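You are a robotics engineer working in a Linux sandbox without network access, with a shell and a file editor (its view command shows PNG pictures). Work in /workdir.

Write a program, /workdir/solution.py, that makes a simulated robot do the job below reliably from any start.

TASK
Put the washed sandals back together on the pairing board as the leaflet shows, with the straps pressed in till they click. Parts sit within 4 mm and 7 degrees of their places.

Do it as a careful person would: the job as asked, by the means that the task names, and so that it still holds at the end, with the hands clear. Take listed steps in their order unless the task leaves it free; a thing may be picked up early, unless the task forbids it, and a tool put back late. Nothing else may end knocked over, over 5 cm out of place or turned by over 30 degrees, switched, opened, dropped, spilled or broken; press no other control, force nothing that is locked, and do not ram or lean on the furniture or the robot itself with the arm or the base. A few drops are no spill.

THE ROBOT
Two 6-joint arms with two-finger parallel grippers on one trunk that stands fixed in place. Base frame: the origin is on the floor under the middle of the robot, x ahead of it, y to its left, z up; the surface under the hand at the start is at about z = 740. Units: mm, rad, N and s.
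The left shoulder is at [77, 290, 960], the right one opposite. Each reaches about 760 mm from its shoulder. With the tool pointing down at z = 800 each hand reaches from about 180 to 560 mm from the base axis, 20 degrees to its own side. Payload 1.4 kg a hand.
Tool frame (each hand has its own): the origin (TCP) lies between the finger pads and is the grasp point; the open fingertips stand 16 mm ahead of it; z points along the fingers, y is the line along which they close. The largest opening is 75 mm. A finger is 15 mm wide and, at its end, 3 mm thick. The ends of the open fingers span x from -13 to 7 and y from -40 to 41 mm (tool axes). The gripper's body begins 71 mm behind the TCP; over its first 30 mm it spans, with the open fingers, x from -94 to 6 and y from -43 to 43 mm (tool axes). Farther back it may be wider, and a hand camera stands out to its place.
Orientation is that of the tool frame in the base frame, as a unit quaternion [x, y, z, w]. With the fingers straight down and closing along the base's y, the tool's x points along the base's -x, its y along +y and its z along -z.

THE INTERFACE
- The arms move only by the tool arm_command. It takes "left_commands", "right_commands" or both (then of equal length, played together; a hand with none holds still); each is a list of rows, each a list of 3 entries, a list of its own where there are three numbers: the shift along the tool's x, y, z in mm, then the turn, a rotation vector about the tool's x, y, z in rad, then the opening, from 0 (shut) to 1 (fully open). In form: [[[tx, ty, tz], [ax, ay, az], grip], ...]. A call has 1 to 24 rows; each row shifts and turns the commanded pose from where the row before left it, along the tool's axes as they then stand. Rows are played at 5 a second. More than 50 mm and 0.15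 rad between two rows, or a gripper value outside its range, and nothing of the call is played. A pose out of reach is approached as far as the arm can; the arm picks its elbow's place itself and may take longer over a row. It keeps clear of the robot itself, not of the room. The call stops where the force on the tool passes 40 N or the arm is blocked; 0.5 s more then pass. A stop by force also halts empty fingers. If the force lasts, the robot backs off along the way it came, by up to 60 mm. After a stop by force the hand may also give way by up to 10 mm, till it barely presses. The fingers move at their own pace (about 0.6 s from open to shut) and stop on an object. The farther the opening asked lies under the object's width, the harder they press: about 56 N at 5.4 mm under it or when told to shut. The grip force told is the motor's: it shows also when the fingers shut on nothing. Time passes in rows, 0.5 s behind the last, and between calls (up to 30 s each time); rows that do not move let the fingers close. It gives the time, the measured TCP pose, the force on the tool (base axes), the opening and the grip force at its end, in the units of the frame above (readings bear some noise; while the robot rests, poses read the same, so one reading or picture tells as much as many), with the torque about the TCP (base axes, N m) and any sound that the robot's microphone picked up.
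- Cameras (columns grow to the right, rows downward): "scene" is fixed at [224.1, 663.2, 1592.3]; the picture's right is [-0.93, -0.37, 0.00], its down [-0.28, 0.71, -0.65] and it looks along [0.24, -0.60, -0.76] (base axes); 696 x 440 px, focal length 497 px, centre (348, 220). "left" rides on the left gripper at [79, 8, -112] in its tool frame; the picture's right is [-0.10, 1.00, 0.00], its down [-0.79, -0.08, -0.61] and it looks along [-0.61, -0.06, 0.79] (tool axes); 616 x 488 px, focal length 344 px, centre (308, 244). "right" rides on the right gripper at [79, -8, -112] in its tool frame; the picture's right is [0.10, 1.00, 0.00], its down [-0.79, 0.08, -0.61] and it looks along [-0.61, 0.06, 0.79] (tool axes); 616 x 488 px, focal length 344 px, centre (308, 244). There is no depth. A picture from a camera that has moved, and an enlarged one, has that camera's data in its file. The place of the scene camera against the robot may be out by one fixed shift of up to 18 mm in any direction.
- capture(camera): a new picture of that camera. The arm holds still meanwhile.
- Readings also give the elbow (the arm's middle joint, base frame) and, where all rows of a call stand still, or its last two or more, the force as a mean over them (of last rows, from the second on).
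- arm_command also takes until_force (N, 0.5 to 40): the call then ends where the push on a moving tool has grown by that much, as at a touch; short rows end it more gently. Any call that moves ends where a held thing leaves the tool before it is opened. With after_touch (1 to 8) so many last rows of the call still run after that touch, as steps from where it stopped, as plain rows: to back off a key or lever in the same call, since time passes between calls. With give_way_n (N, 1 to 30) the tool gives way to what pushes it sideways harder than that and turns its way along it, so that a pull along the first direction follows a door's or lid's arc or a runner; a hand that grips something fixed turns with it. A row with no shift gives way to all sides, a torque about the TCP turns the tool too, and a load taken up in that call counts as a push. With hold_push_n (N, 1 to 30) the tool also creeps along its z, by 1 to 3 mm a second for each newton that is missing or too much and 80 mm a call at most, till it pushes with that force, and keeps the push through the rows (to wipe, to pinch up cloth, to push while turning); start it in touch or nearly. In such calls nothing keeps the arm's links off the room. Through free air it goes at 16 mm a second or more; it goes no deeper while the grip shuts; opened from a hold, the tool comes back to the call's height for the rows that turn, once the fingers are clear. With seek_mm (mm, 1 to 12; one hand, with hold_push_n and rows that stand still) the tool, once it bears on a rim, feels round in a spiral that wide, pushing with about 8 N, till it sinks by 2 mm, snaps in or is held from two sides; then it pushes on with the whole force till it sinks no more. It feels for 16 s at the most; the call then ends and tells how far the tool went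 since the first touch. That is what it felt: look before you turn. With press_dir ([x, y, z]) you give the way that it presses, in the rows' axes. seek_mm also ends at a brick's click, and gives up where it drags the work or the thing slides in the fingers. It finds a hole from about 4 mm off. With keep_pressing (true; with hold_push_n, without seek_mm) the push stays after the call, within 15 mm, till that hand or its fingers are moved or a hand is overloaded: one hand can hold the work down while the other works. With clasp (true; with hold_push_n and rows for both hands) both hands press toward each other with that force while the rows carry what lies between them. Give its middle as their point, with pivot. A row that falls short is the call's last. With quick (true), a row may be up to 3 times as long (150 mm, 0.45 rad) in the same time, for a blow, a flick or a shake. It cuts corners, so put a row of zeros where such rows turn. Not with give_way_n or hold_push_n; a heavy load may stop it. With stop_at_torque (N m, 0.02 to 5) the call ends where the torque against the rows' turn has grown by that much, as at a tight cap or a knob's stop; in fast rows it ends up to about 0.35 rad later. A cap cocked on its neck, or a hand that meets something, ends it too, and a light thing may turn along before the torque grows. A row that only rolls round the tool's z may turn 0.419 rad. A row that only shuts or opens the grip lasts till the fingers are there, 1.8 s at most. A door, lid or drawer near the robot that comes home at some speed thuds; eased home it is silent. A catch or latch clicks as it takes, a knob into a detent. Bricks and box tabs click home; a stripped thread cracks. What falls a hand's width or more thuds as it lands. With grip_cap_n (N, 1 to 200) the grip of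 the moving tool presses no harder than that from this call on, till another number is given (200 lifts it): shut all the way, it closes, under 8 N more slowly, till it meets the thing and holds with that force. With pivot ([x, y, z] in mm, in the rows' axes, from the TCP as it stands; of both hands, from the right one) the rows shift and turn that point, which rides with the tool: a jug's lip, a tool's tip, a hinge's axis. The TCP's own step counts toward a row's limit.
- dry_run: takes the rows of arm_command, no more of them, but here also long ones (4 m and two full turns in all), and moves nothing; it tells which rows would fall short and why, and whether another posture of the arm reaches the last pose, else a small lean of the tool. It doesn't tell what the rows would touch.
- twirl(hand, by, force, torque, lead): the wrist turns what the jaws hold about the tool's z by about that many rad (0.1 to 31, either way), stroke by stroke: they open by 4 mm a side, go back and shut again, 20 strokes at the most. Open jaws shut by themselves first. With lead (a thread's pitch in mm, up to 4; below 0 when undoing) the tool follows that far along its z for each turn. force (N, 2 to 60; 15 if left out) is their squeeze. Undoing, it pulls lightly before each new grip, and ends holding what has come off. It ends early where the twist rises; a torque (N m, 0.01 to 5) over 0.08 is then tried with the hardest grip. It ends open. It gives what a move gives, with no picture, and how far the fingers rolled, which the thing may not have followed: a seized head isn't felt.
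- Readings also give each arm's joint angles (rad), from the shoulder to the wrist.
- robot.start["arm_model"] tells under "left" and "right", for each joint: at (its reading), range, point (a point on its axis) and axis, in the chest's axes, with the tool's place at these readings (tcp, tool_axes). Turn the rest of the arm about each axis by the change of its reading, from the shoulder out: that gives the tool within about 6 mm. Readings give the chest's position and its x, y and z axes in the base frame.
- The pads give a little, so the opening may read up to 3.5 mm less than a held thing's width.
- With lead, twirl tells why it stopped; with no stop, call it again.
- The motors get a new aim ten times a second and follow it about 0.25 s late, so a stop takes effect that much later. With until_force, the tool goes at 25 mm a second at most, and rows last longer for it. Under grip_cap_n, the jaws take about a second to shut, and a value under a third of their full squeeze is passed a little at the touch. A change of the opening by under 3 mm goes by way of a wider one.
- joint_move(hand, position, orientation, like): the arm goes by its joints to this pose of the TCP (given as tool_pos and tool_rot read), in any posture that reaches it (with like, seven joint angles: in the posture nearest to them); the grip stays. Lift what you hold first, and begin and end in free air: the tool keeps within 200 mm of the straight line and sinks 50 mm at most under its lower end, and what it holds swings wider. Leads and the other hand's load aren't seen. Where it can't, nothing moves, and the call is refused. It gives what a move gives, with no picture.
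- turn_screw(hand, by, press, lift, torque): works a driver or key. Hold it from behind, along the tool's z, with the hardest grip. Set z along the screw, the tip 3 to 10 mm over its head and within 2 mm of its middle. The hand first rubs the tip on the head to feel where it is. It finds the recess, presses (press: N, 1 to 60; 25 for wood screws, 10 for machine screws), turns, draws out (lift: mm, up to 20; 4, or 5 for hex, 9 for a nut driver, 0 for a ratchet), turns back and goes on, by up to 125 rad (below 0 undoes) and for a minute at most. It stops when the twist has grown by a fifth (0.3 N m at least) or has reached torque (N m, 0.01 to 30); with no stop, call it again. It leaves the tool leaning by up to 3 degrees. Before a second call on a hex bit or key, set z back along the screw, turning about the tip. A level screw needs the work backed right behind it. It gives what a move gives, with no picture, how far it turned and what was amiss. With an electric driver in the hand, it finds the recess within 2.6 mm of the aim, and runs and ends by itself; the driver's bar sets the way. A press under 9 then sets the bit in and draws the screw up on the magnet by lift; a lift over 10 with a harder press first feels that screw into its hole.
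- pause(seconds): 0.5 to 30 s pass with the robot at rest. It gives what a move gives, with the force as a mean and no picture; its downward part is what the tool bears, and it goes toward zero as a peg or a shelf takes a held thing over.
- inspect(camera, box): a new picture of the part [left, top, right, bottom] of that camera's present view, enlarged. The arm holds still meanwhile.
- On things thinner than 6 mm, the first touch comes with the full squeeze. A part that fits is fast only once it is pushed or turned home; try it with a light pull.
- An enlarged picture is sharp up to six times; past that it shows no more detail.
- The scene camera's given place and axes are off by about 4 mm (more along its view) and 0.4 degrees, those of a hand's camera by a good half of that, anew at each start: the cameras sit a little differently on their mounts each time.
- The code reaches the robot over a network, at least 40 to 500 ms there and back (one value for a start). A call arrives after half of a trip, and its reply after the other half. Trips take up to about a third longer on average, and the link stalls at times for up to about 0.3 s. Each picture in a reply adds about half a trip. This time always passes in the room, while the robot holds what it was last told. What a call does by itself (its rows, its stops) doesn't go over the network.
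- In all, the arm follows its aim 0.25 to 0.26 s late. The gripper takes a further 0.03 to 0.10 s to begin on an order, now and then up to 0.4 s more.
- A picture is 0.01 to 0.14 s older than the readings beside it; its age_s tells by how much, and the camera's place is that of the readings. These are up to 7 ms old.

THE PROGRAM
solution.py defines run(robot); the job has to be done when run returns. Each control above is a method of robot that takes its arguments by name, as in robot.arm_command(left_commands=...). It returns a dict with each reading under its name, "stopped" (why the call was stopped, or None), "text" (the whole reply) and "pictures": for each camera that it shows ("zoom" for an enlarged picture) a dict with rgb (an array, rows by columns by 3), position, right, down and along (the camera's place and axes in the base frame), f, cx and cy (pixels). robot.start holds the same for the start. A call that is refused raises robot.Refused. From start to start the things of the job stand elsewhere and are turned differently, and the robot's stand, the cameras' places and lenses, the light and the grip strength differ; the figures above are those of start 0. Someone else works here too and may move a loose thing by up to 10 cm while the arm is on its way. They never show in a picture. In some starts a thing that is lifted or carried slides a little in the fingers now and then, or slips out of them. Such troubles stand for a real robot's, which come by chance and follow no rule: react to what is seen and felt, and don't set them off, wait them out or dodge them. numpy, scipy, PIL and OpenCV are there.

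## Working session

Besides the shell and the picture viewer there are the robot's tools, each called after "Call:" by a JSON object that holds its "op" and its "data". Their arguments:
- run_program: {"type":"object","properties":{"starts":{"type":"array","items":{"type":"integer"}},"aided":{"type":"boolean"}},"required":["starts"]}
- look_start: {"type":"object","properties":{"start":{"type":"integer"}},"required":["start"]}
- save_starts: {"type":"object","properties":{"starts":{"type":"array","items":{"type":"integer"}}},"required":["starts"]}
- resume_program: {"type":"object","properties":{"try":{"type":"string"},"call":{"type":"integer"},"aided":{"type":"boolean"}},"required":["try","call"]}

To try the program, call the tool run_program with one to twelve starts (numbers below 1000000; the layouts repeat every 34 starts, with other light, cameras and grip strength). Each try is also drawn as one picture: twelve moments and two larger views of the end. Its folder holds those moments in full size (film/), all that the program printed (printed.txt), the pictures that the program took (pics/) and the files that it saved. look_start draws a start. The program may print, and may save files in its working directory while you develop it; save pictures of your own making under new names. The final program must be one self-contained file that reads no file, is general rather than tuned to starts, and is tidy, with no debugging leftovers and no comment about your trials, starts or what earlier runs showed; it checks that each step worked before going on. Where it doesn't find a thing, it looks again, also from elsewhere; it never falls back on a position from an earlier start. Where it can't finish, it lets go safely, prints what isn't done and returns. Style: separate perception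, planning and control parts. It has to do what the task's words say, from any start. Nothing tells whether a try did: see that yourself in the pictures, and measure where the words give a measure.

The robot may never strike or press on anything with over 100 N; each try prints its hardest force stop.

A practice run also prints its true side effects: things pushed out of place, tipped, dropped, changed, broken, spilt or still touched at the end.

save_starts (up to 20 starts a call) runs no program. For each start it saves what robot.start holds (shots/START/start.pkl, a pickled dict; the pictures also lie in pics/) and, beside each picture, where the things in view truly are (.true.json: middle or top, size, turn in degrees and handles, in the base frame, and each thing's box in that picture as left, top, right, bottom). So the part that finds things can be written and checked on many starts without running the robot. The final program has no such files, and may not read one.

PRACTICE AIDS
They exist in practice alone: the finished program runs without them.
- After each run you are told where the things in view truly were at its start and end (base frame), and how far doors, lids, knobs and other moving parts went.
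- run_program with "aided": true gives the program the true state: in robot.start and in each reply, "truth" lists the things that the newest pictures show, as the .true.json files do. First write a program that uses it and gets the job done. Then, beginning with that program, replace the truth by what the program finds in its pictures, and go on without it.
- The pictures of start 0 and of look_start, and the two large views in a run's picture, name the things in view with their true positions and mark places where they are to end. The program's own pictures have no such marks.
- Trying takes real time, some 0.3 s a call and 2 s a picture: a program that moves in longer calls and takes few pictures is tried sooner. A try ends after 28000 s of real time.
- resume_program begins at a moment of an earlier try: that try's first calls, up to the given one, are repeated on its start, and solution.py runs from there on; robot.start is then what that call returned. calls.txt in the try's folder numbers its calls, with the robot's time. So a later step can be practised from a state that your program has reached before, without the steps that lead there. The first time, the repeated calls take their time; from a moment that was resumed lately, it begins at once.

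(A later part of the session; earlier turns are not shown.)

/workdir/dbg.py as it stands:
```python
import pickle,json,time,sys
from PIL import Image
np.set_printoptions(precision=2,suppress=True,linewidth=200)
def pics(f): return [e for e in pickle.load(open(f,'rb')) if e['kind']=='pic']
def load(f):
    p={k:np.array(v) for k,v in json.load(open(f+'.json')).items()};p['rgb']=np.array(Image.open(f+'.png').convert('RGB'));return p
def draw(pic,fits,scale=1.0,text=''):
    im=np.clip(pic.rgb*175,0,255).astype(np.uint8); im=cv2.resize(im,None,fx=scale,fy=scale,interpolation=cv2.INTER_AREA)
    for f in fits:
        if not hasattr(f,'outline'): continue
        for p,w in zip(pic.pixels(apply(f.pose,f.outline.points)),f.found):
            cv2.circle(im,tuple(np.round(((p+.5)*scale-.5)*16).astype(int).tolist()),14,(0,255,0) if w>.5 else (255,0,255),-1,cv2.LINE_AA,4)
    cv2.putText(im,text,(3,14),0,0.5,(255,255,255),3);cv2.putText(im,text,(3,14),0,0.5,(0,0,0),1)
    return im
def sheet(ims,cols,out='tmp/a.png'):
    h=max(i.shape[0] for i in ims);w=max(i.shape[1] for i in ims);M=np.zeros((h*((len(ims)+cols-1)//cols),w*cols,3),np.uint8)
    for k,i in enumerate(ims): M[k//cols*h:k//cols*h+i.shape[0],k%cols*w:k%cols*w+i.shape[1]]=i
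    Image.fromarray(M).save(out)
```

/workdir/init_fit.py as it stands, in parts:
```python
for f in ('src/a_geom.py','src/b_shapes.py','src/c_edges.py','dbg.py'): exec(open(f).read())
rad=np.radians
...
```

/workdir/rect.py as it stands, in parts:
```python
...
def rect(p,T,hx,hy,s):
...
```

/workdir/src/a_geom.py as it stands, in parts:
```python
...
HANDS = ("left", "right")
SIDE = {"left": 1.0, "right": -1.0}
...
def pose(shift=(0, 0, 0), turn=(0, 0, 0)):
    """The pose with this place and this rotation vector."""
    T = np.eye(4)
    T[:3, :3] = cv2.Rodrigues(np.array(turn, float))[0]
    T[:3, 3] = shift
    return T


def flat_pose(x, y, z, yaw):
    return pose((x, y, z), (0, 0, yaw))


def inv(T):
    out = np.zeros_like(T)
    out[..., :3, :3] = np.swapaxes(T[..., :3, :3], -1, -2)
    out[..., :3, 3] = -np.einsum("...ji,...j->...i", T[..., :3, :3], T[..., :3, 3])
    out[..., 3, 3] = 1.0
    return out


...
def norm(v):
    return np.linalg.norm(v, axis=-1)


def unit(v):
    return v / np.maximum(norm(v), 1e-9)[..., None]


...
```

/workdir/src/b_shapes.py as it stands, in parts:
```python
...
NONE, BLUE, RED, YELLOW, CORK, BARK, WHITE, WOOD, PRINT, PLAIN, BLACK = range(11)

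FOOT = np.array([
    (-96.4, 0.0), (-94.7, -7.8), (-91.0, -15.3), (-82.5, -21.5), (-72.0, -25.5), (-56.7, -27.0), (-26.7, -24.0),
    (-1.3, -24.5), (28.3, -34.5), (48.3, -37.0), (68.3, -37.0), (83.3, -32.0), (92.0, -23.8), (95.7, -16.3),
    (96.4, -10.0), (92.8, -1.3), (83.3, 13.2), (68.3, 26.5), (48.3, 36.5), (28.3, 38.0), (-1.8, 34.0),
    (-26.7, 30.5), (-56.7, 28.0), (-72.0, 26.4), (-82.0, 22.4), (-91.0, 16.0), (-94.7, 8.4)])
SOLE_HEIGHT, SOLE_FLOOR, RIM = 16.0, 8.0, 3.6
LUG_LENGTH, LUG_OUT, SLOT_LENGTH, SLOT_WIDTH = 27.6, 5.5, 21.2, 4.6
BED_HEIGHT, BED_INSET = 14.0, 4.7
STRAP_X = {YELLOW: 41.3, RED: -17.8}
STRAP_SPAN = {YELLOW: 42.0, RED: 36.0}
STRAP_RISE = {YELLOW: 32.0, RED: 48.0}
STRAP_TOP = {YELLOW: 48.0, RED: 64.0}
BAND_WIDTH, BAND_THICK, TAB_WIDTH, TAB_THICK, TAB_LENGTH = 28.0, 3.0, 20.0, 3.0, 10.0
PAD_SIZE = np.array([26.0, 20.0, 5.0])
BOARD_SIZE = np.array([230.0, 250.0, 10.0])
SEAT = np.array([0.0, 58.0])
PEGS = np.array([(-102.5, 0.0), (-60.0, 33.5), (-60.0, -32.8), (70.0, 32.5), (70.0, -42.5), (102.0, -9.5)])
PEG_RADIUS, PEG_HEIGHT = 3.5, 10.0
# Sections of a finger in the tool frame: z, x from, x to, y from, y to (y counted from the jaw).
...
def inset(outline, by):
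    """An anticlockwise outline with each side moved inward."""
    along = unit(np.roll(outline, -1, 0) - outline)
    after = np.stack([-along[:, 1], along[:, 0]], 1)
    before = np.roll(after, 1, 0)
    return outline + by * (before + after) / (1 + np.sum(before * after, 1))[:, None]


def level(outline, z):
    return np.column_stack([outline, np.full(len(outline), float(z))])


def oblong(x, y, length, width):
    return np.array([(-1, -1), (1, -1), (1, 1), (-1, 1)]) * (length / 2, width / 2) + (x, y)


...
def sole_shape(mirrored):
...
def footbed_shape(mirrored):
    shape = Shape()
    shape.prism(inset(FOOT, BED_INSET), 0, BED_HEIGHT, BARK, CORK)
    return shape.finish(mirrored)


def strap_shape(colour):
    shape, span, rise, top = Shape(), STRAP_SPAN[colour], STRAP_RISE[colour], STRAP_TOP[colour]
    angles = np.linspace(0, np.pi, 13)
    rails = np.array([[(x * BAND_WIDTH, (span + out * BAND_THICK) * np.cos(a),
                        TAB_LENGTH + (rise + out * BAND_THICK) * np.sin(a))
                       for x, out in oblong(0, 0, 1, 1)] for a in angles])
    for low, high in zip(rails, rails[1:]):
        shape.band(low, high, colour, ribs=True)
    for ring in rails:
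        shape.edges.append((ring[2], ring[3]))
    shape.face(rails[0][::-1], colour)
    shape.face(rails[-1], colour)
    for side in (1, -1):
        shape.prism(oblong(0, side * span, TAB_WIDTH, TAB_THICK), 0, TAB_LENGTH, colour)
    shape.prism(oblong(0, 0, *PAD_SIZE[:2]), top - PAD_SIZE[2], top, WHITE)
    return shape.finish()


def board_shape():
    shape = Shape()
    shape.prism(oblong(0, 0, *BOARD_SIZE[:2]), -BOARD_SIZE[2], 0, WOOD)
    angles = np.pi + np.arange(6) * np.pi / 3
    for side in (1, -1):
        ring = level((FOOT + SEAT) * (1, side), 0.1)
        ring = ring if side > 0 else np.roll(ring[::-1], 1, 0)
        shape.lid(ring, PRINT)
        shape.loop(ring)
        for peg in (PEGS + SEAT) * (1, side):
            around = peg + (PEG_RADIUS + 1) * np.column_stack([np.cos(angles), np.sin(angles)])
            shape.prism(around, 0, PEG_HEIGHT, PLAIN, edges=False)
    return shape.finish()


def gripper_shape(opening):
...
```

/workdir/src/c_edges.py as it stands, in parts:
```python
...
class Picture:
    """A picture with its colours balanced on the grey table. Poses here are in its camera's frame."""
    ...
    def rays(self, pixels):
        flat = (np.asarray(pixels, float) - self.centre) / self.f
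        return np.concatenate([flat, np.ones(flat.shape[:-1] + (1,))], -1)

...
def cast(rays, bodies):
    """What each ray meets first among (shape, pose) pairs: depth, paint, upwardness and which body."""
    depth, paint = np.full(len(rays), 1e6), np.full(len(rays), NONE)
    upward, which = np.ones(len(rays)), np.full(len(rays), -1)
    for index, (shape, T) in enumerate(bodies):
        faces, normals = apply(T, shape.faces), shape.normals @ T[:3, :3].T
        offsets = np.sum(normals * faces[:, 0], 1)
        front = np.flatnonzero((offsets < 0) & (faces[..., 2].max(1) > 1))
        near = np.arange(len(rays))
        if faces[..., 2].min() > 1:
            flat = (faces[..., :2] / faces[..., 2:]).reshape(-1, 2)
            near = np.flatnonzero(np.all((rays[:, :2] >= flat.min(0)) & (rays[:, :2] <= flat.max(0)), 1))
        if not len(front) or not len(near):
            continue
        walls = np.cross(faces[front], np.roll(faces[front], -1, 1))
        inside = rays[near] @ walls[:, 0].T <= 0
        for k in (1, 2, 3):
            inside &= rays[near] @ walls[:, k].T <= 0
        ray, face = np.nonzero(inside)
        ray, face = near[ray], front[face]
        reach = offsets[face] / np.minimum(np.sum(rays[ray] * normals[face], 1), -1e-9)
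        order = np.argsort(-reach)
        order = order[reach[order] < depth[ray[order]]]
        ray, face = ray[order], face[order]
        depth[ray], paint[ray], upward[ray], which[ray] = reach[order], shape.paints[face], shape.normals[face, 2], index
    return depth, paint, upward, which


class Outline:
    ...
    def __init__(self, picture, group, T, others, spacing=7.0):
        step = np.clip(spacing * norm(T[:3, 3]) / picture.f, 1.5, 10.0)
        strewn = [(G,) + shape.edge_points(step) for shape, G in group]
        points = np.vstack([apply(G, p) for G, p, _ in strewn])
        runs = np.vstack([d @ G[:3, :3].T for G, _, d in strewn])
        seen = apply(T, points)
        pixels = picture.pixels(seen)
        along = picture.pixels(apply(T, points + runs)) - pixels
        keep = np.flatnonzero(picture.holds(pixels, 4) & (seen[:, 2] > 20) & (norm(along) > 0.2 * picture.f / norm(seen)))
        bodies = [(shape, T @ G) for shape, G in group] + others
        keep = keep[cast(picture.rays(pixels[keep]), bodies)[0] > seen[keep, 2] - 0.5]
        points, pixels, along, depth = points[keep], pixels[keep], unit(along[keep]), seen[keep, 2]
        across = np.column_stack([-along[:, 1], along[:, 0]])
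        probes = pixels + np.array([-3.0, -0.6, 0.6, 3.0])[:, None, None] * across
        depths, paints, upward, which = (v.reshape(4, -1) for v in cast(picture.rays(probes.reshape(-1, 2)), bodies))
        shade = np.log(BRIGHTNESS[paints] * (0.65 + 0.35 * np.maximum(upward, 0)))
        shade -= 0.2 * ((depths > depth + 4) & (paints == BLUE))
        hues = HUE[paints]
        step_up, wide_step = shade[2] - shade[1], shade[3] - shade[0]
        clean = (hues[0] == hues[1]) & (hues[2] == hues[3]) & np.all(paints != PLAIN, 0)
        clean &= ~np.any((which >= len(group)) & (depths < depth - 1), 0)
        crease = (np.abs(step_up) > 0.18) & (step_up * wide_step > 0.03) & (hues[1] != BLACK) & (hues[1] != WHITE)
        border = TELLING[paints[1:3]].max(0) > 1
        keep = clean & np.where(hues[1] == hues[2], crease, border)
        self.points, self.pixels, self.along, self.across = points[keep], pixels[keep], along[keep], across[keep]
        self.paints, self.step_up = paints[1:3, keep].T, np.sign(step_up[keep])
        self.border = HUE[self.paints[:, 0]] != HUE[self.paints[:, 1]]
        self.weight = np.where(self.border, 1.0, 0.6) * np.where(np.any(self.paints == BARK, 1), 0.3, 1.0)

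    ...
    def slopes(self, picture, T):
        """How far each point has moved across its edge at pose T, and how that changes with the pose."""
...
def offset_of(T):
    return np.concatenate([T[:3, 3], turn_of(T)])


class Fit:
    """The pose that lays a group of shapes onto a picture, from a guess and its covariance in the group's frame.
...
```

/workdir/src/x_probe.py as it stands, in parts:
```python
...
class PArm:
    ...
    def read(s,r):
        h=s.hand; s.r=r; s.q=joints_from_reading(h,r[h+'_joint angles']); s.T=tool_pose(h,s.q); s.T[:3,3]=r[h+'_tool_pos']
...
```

View /workdir/tmp/a.png

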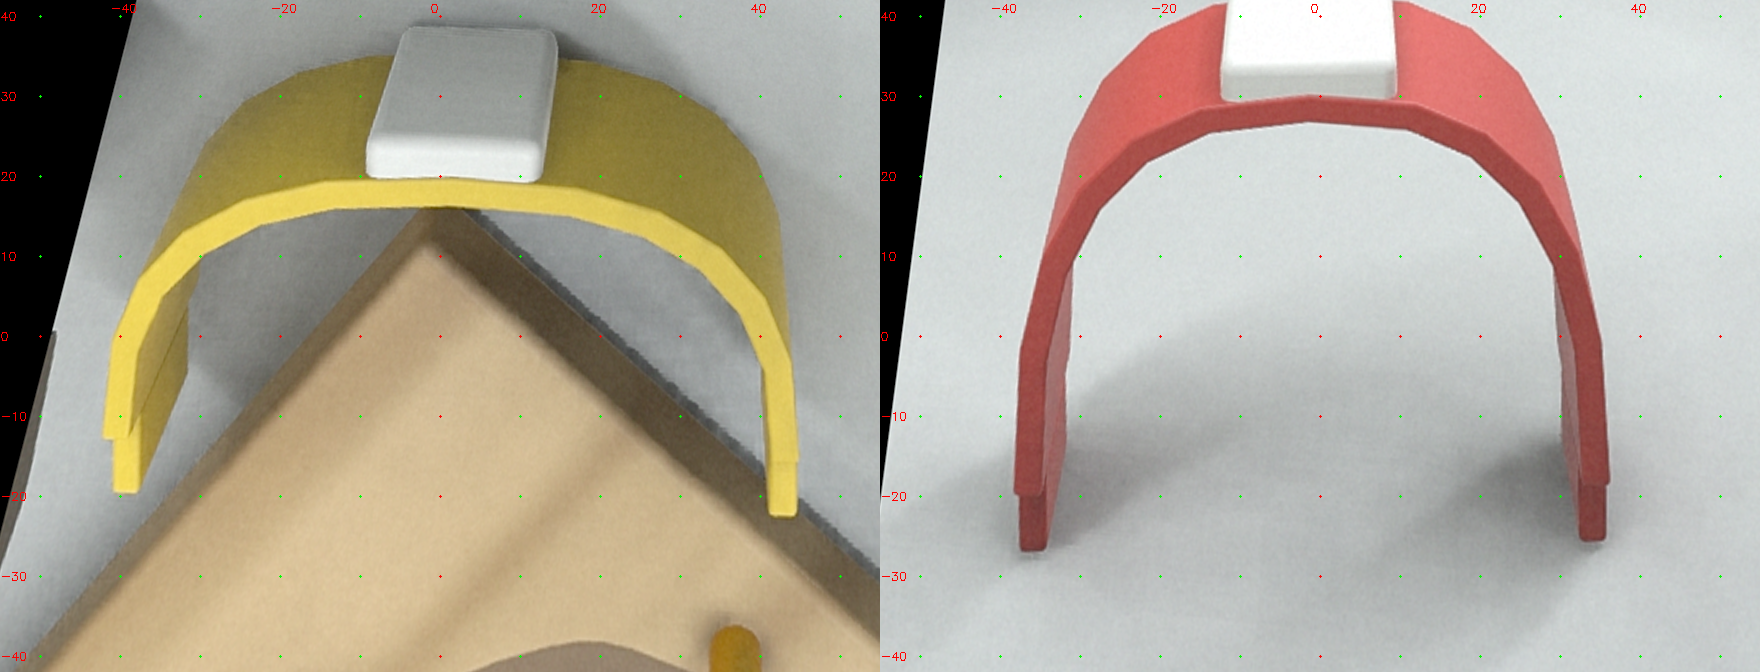

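```bash
cd /workdir; python3 - <<'E'
s=open('src/b_shapes.py').read()
a=s.index('    rails = np.array([[(x * BAND_WIDTH');b=s.index('    for low, high in zip(rails')
s=s[:a]+'''    circle = np.column_stack([np.cos(angles), np.sin(angles)]).round(9)
    arch = np.sign(circle) * np.abs(circle) ** ARCH_POWER * (span, rise) + (0, TAB_LENGTH)
    outward = unit(np.gradient(arch, axis=0)[:, ::-1] * (1, -1))
    rails = np.array([[(x, *(middle + out * normal)) for x, out in oblong(0, 0, BAND_WIDTH, BAND_THICK)]
                      for middle, normal in zip(arch, outward)])
'''+s[b:]
s=s.replace("PAD_SIZE = np.array([26.0, 20.0, 5.0])","ARCH_POWER = 0.75\nPAD_SIZE = np.array([26.0, 22.0, 5.0])").replace("28.0, 3.0, 20.0, 3.0, 10.0","28.0, 3.2, 20.0, 3.2, 10.0")
s=s.replace("ring = level((FOOT + SEAT) * (1, side), 0.1)","ring = level((inset(FOOT, PRINT_INSET) + SEAT) * (1, side), PRINT_Z)").replace("PEG_RADIUS, PEG_HEIGHT =","PRINT_INSET, PRINT_Z = 0.0, 0.1\nPEG_RADIUS, PEG_HEIGHT =")
open('src/b_shapes.py','w').write(s)
E
python3 init_fit.py | grep -E "red|yellow|lying" | awk '{printf "%s ",$4}'; echo
cat > bundle.py <<'E'
for f in ('src/a_geom.py','src/b_shapes.py','src/c_edges.py','dbg.py'): exec(open(f).read())
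mk={'soleL':lambda:sole_shape(False),'soleR':lambda:sole_shape(True),'bedL':lambda:footbed_shape(False),'bedR':lambda:footbed_shape(True),'red':lambda:strap_shape(RED),'yellow':lambda:strap_shape(YELLOW),'lying':lambda:strap_shape(YELLOW),'board':board_shape}
obs=pickle.load(open('obs.pkl','rb'))
for o in obs:o['pic']=Picture(o['e']['pic'])
names=[f'FOOT[{i},{j}]' for i in range(len(FOOT)) for j in (0,1)]+'SOLE_HEIGHT SOLE_FLOOR RIM LUG_LENGTH LUG_OUT SLOT_LENGTH SLOT_WIDTH BED_HEIGHT BED_INSET STRAP_X[YELLOW] STRAP_X[RED] STRAP_SPAN[YELLOW] STRAP_SPAN[RED] STRAP_RISE[YELLOW] STRAP_RISE[RED] STRAP_TOP[YELLOW] STRAP_TOP[RED] BAND_WIDTH BAND_THICK TAB_WIDTH TAB_THICK TAB_LENGTH ARCH_POWER PAD_SIZE[0] PAD_SIZE[1] PAD_SIZE[2] BOARD_SIZE[0] BOARD_SIZE[1] BOARD_SIZE[2] SEAT[0] SEAT[1] PRINT_INSET'.split()
G=globals()
get=lambda:np.array([eval(n,G) for n in names])
def put(v):
    for n,x in zip(names,v): exec(f'{n}={float(x)!r}',G)
p0=get();sig=np.array([0.5 if n.startswith('FOOT') else 0.05 if n=='ARCH_POWER' else 2. for n in names])
for n,v in (('FOOT[0,0]',-96.25),('FOOT[14,0]',96.25)): sig[names.index(n)]=.005;p0[names.index(n)]=v
for it in range(6):
    p=get();sh={t:mk[t]() for t in mk};dE={t:[] for t in mk}
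    for k in range(len(p)):
        put(p+1e-4*np.eye(len(p))[k])
        for t in mk:dE[t].append((mk[t]().edges-sh[t].edges)/1e-4)
    put(p);dE={t:np.array(v) for t,v in dE.items()}
    H=np.diag(np.r_[1/sig**2,1e-2,1e-2]);g=np.r_[(p0-p)/sig**2,0,0];st={};ims=[]
    for o in obs:
        s=sh[o['tag']];pic=o['pic']
        f=Fit(pic,[(s,np.eye(4))],o['pose'],np.diag([20,20,20,.1,.1,.1])**2,[(gripper_shape(o['e']['w']),o['oth'])],(12,7) if it<3 else (6,4));o['pose']=f.pose
        P=f.outline.points;a=s.edges[:,0];d=s.edges[:,1]-a
        t=np.clip(((P[:,None]-a)*d).sum(-1)/(d*d).sum(-1),0,1);k=norm(a+t[...,None]*d-P[:,None]).argmin(1);t=t[np.arange(len(P)),k][:,None]
        moved,J=f.outline.slopes(pic,f.pose);r=f.gaps-moved;w=f.found*f.outline.weight*.5
        Jp=((dE[o['tag']][:,k,0]*(1-t)+dE[o['tag']][:,k,1]*t)*J[:,:3]).sum(-1).T
        uv=(f.outline.pixels-pic.centre);rad=(uv*f.outline.across).sum(1)
        Jp=np.c_[Jp,rad*(it==5),rad*(norm(uv)/pic.f)**2*(it==5)]
        A=J.T@(J*w[:,None]);B=J.T@(Jp*w[:,None]);Ai=np.linalg.inv(A)
        H+=Jp.T@(Jp*w[:,None])-B.T@Ai@B;g+=Jp.T@(w*r)-B.T@Ai@(J.T@(w*r))
        st.setdefault(o['tag'],[]).append((f.share,np.sqrt((w*r*r).sum()/w.sum())));ims.append(draw(pic,[f],.75))
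    dp=np.linalg.solve(H,g)
    if it==5: print('focal, k1',dp[-2:]*100,np.sqrt(np.diag(np.linalg.inv(H)))[-2:]*100);break
    put(p+dp[:-2])
    print({t:np.mean(v,0).round(2).tolist() for t,v in st.items()})
print([tuple(x) for x in FOOT.round(1).tolist()]);print({n:round(float(v),2) for n,v in zip(names,get()) if not n.startswith('FOOT')})
print('bed size',np.ptp(footbed_shape(False).corners,axis=0))
sheet([ims[i] for i in (2,11,20,25,41,44,45,35)],4);pickle.dump([{k:v for k,v in o.items() if k!='pic'} for o in obs],open('obs2.pkl','wb'))
E
python3 bundle.py
```

```text
0.85 0.78 0.90 0.85 0.75 0.65 0.83 0.83 0.92 0.85 0.69 0.63 0.71 0.81 0.82 0.85 0.92 0.85 0.80 0.94 
{'soleL': [0.97, 0.7], 'bedR': [0.97, 0.54], 'red': [0.9, 0.58], 'yellow': [0.85, 0.47], 'board': [0.99, 0.41], 'soleR': [0.98, 0.78], 'bedL': [0.99, 0.53], 'lying': [0.73, 0.51]}
{'soleL': [1.0, 0.37], 'bedR': [0.98, 0.43], 'red': [0.92, 0.34], 'yellow': [0.86, 0.35], 'board': [0.99, 0.26], 'soleR': [1.0, 0.32], 'bedL': [0.99, 0.36], 'lying': [0.76, 0.33]}
{'soleL': [1.0, 0.21], 'bedR': [0.98, 0.4], 'red': [0.9, 0.34], 'yellow': [0.84, 0.31], 'board': [0.99, 0.26], 'soleR': [0.99, 0.21], 'bedL': [0.99, 0.34], 'lying': [0.75, 0.32]}
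{'soleL': [1.0, 0.2], 'bedR': [0.96, 0.38], 'red': [0.88, 0.29], 'yellow': [0.81, 0.29], 'board': [0.99, 0.25], 'soleR': [0.99, 0.2], 'bedL': [0.97, 0.34], 'lying': [0.73, 0.33]}
{'soleL': [1.0, 0.2], 'bedR': [0.96, 0.37], 'red': [0.86, 0.29], 'yellow': [0.8, 0.28], 'board': [0.99, 0.26], 'soleR': [0.99, 0.2], 'bedL': [0.97, 0.34], 'lying': [0.74, 0.32]}
focal, k1 [-0.49 -0.31] [0.25 0.25]
[(-96.3, 0.0), (-94.2, -7.5), (-90.6, -15.2), (-82.3, -21.6), (-72.9, -25.8), (-56.3, -27.6), (-26.6, -24.6), (-1.2, -24.8), (27.9, -34.9), (48.2, -37.7), (68.0, -37.3), (83.3, -31.9), (91.9, -23.4), (95.5, -16.4), (96.3, -9.7), (93.4, -1.1), (83.7, 13.2), (68.4, 26.2), (47.9, 36.3), (28.3, 37.8), (-1.7, 33.5), (-26.7, 29.9), (-56.7, 27.6), (-72.5, 26.1), (-81.6, 22.2), (-90.4, 15.7), (-94.2, 8.1)]
{'SOLE_HEIGHT': 15.43, 'SOLE_FLOOR': 9.69, 'RIM': 4.01, 'LUG_LENGTH': 27.7, 'LUG_OUT': 5.8, 'SLOT_LENGTH': 21.2, 'SLOT_WIDTH': 4.8, 'BED_HEIGHT': 14.91, 'BED_INSET': 5.61, 'STRAP_X[YELLOW]': 40.83, 'STRAP_X[RED]': -17.93, 'STRAP_SPAN[YELLOW]': 41.4, 'STRAP_SPAN[RED]': 35.42, 'STRAP_RISE[YELLOW]': 31.69, 'STRAP_RISE[RED]': 47.66, 'STRAP_TOP[YELLOW]': 46.39, 'STRAP_TOP[RED]': 62.24, 'BAND_WIDTH': 27.5, 'BAND_THICK': 3.38, 'TAB_WIDTH': 19.53, 'TAB_THICK': 3.21, 'TAB_LENGTH': 10.03, 'ARCH_POWER': 0.75, 'PAD_SIZE[0]': 24.71, 'PAD_SIZE[1]': 21.86, 'PAD_SIZE[2]': 5.0, 'BOARD_SIZE[0]': 228.17, 'BOARD_SIZE[1]': 249.12, 'BOARD_SIZE[2]': 11.59, 'SEAT[0]': 0.45, 'SEAT[1]': 58.12, 'PRINT_INSET': -0.12}
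bed size [180.99  64.24  14.91]
```

View /workdir/tmp/a.png

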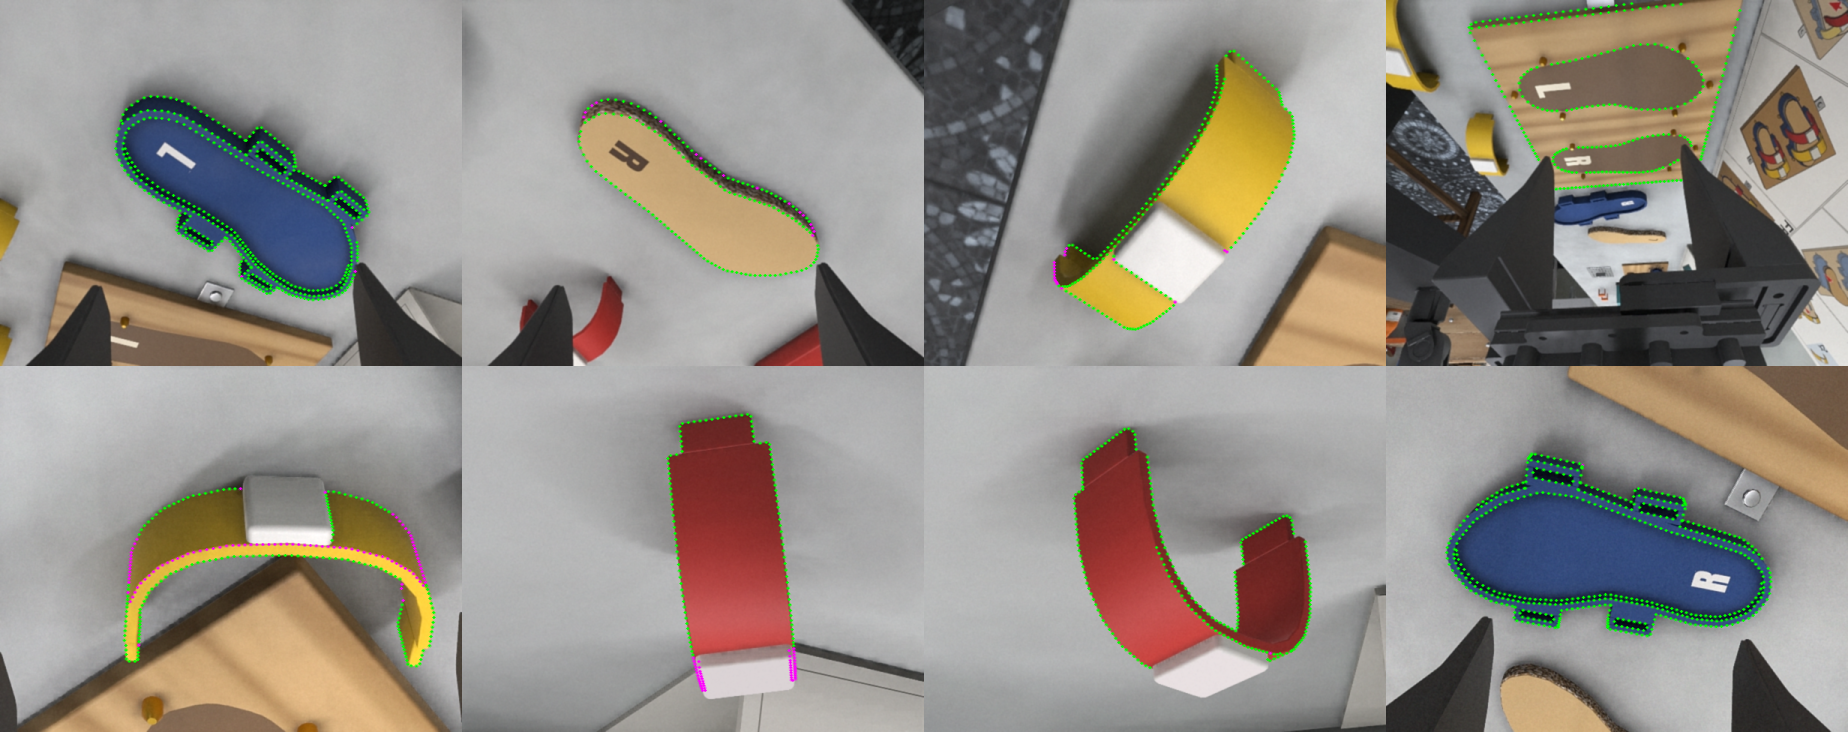

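```bash
cd /workdir; python3 - <<'E'
s=open('src/b_shapes.py').read()
a=s.index('FOOT = np.array([');b=s.index('PEGS = ')
s=s[:a]+'''FOOT = np.array([
    (-96.4, 0.0), (-94.3, -7.5), (-90.7, -15.2), (-82.4, -21.6), (-73.0, -25.8), (-56.4, -27.6), (-26.6, -24.6),
    (-1.2, -24.8), (27.9, -34.9), (48.3, -37.7), (68.1, -37.3), (83.4, -31.9), (92.0, -23.4), (95.6, -16.4),
    (96.4, -9.7), (93.5, -1.1), (83.8, 13.2), (68.5, 26.2), (48.0, 36.3), (28.3, 37.8), (-1.7, 33.5),
    (-26.7, 29.9), (-56.8, 27.6), (-72.6, 26.1), (-81.7, 22.2), (-90.5, 15.7), (-94.3, 8.1)])
SOLE_HEIGHT, SOLE_FLOOR, RIM = 15.7, 9.9, 4.0
LUG_LENGTH, LUG_OUT, SLOT_LENGTH, SLOT_WIDTH = 27.7, 5.8, 21.2, 4.8
BED_HEIGHT, BED_INSET = 14.2, 4.8
STRAP_X = {YELLOW: 40.9, RED: -17.95}
STRAP_SPAN = {YELLOW: 41.47, RED: 35.47}
STRAP_RISE = {YELLOW: 31.75, RED: 47.75}
STRAP_TOP = {YELLOW: 48.0, RED: 64.0}
BAND_WIDTH, BAND_THICK, TAB_WIDTH, TAB_THICK, TAB_LENGTH = 27.6, 3.4, 19.6, 3.2, 10.0
ARCH_POWER = 0.75
PAD_SIZE = np.array([27.4, 21.9, 4.7])
BOARD_SIZE = np.array([228.5, 249.5, 11.8])
SEAT = np.array([0.45, 58.2])
'''+s[b:]
s=s.replace("PRINT_INSET, PRINT_Z = 0.0, 0.1\n","").replace("level((inset(FOOT, PRINT_INSET) + SEAT) * (1, side), PRINT_Z)","level((inset(FOOT, -0.1) + SEAT) * (1, side), 0.1)")
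open('src/b_shapes.py','w').write(s)
s=open('src/c_edges.py').read()
s=s.replace("depth, paint, upwardness and which body","depth, paint, the face's normal and which body").replace("upward, which = np.ones(len(rays)), np.full","normal, which = np.zeros((len(rays), 3)), np.full").replace("depth[ray], paint[ray], upward[ray], which[ray] = reach[order], shape.paints[face], shape.normals[face, 2], index","depth[ray], paint[ray], normal[ray], which[ray] = reach[order], shape.paints[face], normals[face], index").replace("return depth, paint, upward, which","return depth, paint, normal, which")
s=s.replace("""        depths, paints, upward, which = (v.reshape(4, -1) for v in cast(picture.rays(probes.reshape(-1, 2)), bodies))
""","""        depths, paints, normals, which = cast(picture.rays(probes.reshape(-1, 2)), bodies)
        upward = normals @ picture.read_pose[2, :3]
        depths, paints, upward, which = (v.reshape(4, len(points)) for v in (depths, paints, upward, which))
""")
open('src/c_edges.py','w').write(s)
E
cat > fing.py <<'E'
for f in ('src/a_geom.py','src/b_shapes.py','src/c_edges.py','dbg.py'): exec(open(f).read())
def mount(h):
    s=SIDE[h];T=pose((79.5,7.85*s,-111.7));T[:3,:3]=Rotation.from_matrix(np.array([[-0.0976*s,0.9952,0],[-0.787,-0.0771*s,-0.6121],[-0.6092,-0.0597*s,0.7908]]).T).as_matrix();return T
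obs=[]
for s in range(40):
    d=pickle.load(open(f'shots/{s}/start.pkl','rb'))
    for h in HANDS: obs.append(dict(pic=Picture(d['pictures'][h]),g=inv(mount(h)),pose=inv(mount(h)),h=h))
def cov(h):
    A=np.eye(6);A[:3,3:]=np.cross(np.eye(3),mount(h)[:3,3]);return A@np.diag([1.6,1.6,1.6,.003,.003,.003])**2@A.T
p0=FINGER.copy().ravel();sig=np.full(20,3.)
for it in range(5):
    p=FINGER.ravel().copy();s=gripper_shape(75.05);dE=[]
    for k in range(20):
        FINGER=(p+1e-4*np.eye(20)[k]).reshape(4,5);dE.append((gripper_shape(75.05).edges-s.edges)/1e-4)
    dE=np.array(dE);H=np.diag(1/sig**2);g=(p0-p)/sig**2;st=[];ims=[];off=[]
    for o in obs:
        pic=o['pic'];f=Fit(pic,[(s,np.eye(4))],o['g'],cov(o['h']),[],(20,8,4),o['pose']);o['pose']=f.pose
        P=f.outline.points;a=s.edges[:,0];d=s.edges[:,1]-a
        t=np.clip(((P[:,None]-a)*d).sum(-1)/(d*d).sum(-1),0,1);k=norm(a+t[...,None]*d-P[:,None]).argmin(1);t=t[np.arange(len(P)),k][:,None]
        moved,J=f.outline.slopes(pic,f.pose);r=f.gaps-moved;w=f.found*f.outline.weight*.5
        Jp=((dE[:,k,0]*(1-t)+dE[:,k,1]*t)*J[:,:3]).sum(-1).T;Pi=np.linalg.inv(cov(o['h']));x=offset_of(inv(o['g'])@f.pose);off.append(np.r_[x,offset_of(o['g']@inv(f.pose))[:3]])
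        A=J.T@(J*w[:,None])+Pi;B=J.T@(Jp*w[:,None]);Ai=np.linalg.inv(A)
        H+=Jp.T@(Jp*w[:,None])-B.T@Ai@B;g+=Jp.T@(w*r)-B.T@Ai@(J.T@(w*r)-Pi@x)
        st.append((f.share,np.sqrt((w*r*r).sum()/w.sum())));ims.append(draw(pic,[f],1)[170:420])
    FINGER=(p+np.linalg.solve(H,g)).reshape(4,5);print(np.mean(st,0),np.min(st,0))
off=np.array(off)*[1,1,1,57,57,57,1,1,1];print(FINGER,off[::2].mean(0),off[1::2].mean(0),off.std(0),abs(off).max(0),sep='\n')
import rect
o=[o for o in pickle.load(open('obs2.pkl','rb')) if o['tag']=='board']
p=load('runs/004_start0/pics/004_zoom');pic=Picture(p);f=Fit(pic,[(board_shape(),np.eye(4))],inv(pic.read_pose)@flat_pose(561,-2,750,0),np.diag([10,10,10,.02,.02,.02])**2,[],(20,8,4));C=inv(f.pose)
p.update(position=C[:3,3],right=C[:3,0],down=C[:3,1],along=C[:3,2]);print(C[:3,3])
sheet([np.vstack([ims[3],ims[10]]),rect.rect(p,pose((*SEAT,0)),115,50,5)],2)
E
python3 fing.py
```

```text
[0.78 0.84] [0.69 0.75]
[0.98 0.25] [0.93 0.17]
[0.98 0.22] [0.93 0.16]
[0.98 0.22] [0.93 0.15]
[0.98 0.22] [0.93 0.16]
[[-69.   -70.     5.     3.    26.  ]
 [-53.19 -59.92   9.25   2.11  20.9 ]
 [-14.85 -24.46   8.42  -0.79   5.9 ]
 [ 10.12  -3.     8.73  -1.43   1.19]]
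[-0.05  0.4   0.56 -0.01 -0.   -0.01 -0.36  0.34 -0.46]
[ 0.18 -0.28 -0.6   0.02  0.01 -0.    0.22 -0.23  0.59]
[2.09 1.41 2.64 0.1  0.08 0.06 1.32 1.38 3.02]
[4.98 3.4  6.91 0.29 0.22 0.24 3.24 3.43 8.27]
[-327.83  674.07  835.77]
```

View /workdir/tmp/a.png

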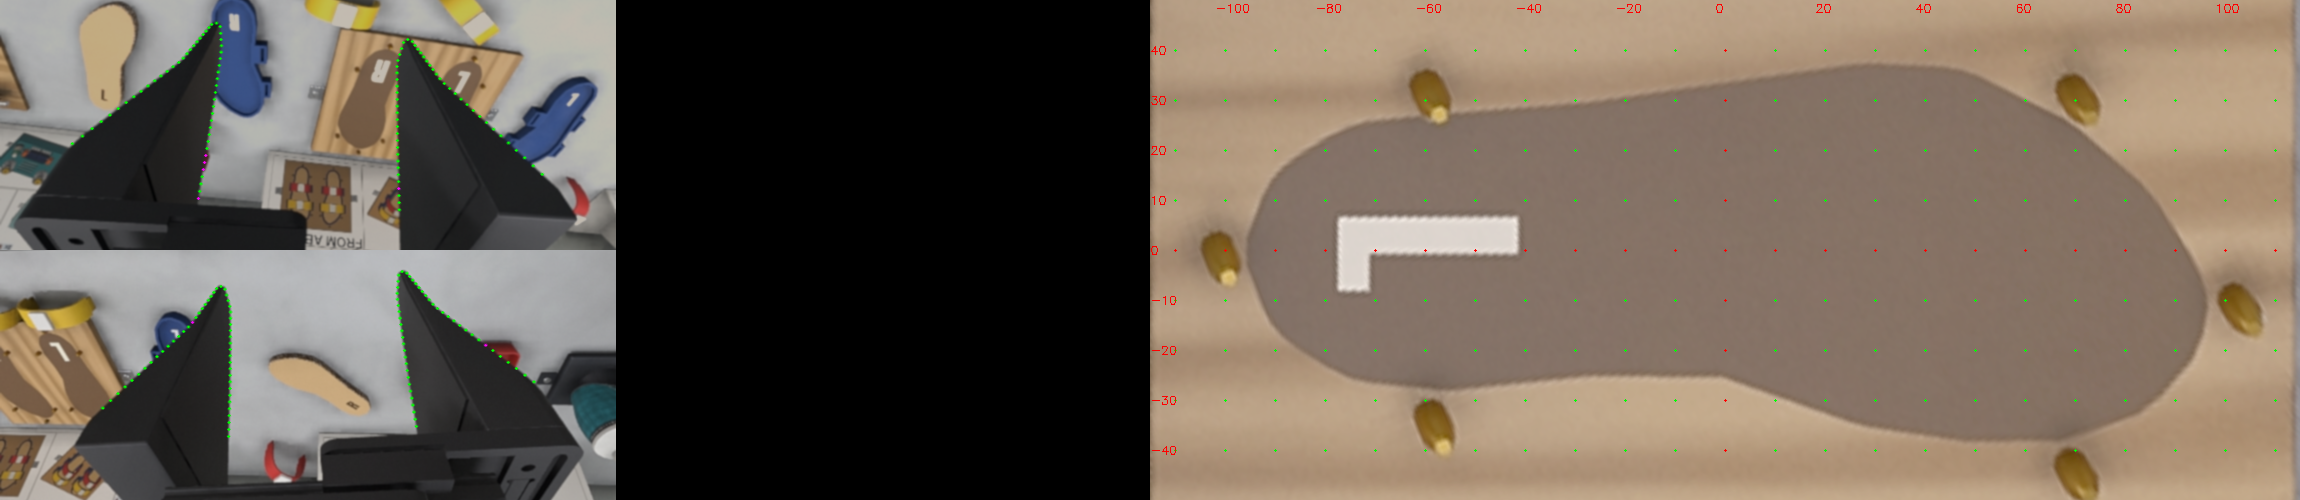

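```bash
cd /workdir; python3 - <<'E'
s=open('fing.py').read()
s=s[:s.index('p0=FINGER')]
s=s.replace("dict(pic=Picture(d['pictures'][h]),","dict(views=[(Picture(d['pictures'][h]),75.05)],")
s+='''
for h in HANDS: obs.append(dict(views=[(Picture(e['pic']),e['w']) for e in pics('data6.pkl') if e['tag']=='fingers' and e['hand']==h],g=inv(mount(h)),pose=inv(mount(h)),h=h))
p0=FINGER.copy().ravel();sig=np.full(20,3.)
for it in range(7):
    p=FINGER.ravel().copy();s=gripper_shape(75.05);dE=[]
    for k in range(20):
        FINGER=(p+1e-4*np.eye(20)[k]).reshape(4,5);dE.append((gripper_shape(75.05).edges-s.edges)/1e-4)
    FINGER=p.reshape(4,5);dE=np.array(dE);H=np.diag(1/sig**2);g=(p0-p)/sig**2;st=[];off=[]
    for o in obs:
        Js=[];Jps=[];rs=[];ws=[];T0=None
        for pic,wd in o['views']:
            s=gripper_shape(wd);f=Fit(pic,[(s,np.eye(4))],o['g'],cov(o['h']),[],(20,8,4),o['pose'])
            if T0 is None: T0=o['pose']=f.pose
            P=f.outline.points;a=s.edges[:,0];d=s.edges[:,1]-a
            t=np.clip(((P[:,None]-a)*d).sum(-1)/(d*d).sum(-1),0,1);k=norm(a+t[...,None]*d-P[:,None]).argmin(1);t=t[np.arange(len(P)),k][:,None]
            moved,J=f.outline.slopes(pic,T0);Js.append(J);rs.append(f.gaps-moved);ws.append(f.found*f.outline.weight*(.5 if len(o['views'])==1 else 4))
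            Jps.append(((dE[:,k,0]*(1-t)+dE[:,k,1]*t)*J[:,:3]).sum(-1).T)
        J,Jp,r,w=[np.concatenate(x) for x in (Js,Jps,rs,ws)]
        Pi=np.linalg.inv(cov(o['h']));x=offset_of(inv(o['g'])@T0);off.append(np.r_[x,offset_of(o['g']@inv(T0))[:3]])
        A=J.T@(J*w[:,None])+Pi;B=J.T@(Jp*w[:,None]);Ai=np.linalg.inv(A)
        H+=Jp.T@(Jp*w[:,None])-B.T@Ai@B;g+=Jp.T@(w*r)-B.T@Ai@(J.T@(w*r)-Pi@x)
        st.append((f.share,np.sqrt((w*r*r).sum()/w.sum())))
    FINGER=(p+np.linalg.solve(H,g)).reshape(4,5);print(np.mean(st,0),np.array(st[-2:]).ravel())
off=np.array(off)*[1,1,1,57,57,57,1,1,1];print(FINGER,off[::2].mean(0),off[1::2].mean(0),off.std(0),abs(off).max(0),off[-2:],sep='\\n')
'''
open('fing.py','w').write(s)
E
python3 fing.py
```

```text
[0.77 0.85] [0.57 1.57 0.53 1.56]
[0.97 0.38] [0.77 1.22 0.67 1.2 ]
[0.98 0.25] [0.78 1.08 0.77 1.03]
[0.98 0.25] [0.95 1.08 0.84 0.99]
[0.98 0.26] [0.95 1.16 0.84 1.06]
[0.98 0.26] [0.95 1.16 0.86 1.05]
[0.98 0.26] [0.95 1.16 0.84 1.05]
[[-69.   -70.     5.     3.    26.  ]
 [-36.   -52.37   7.42   2.68  15.96]
 [-13.47 -29.41   6.84   0.52   7.12]
 [ 14.06  -6.49   6.39  -0.18   2.47]]
[-0.11  0.14  0.59  0.04  0.01  0.01 -0.24  0.28 -0.53]
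[ 0.16 -0.04 -0.46 -0.03  0.01 -0.02  0.11 -0.18  0.46]
[2.13 1.39 2.75 0.1  0.06 0.07 1.31 1.43 3.11]
[5.1  3.44 7.19 0.31 0.18 0.26 3.17 3.55 8.51]
[[-0.79 -0.87 -0.02 -0.02 -0.02  0.06  0.74 -0.64 -0.52]
 [ 0.65 -0.21  4.4  -0.03  0.13 -0.01  0.25  2.9  -3.09]]
```

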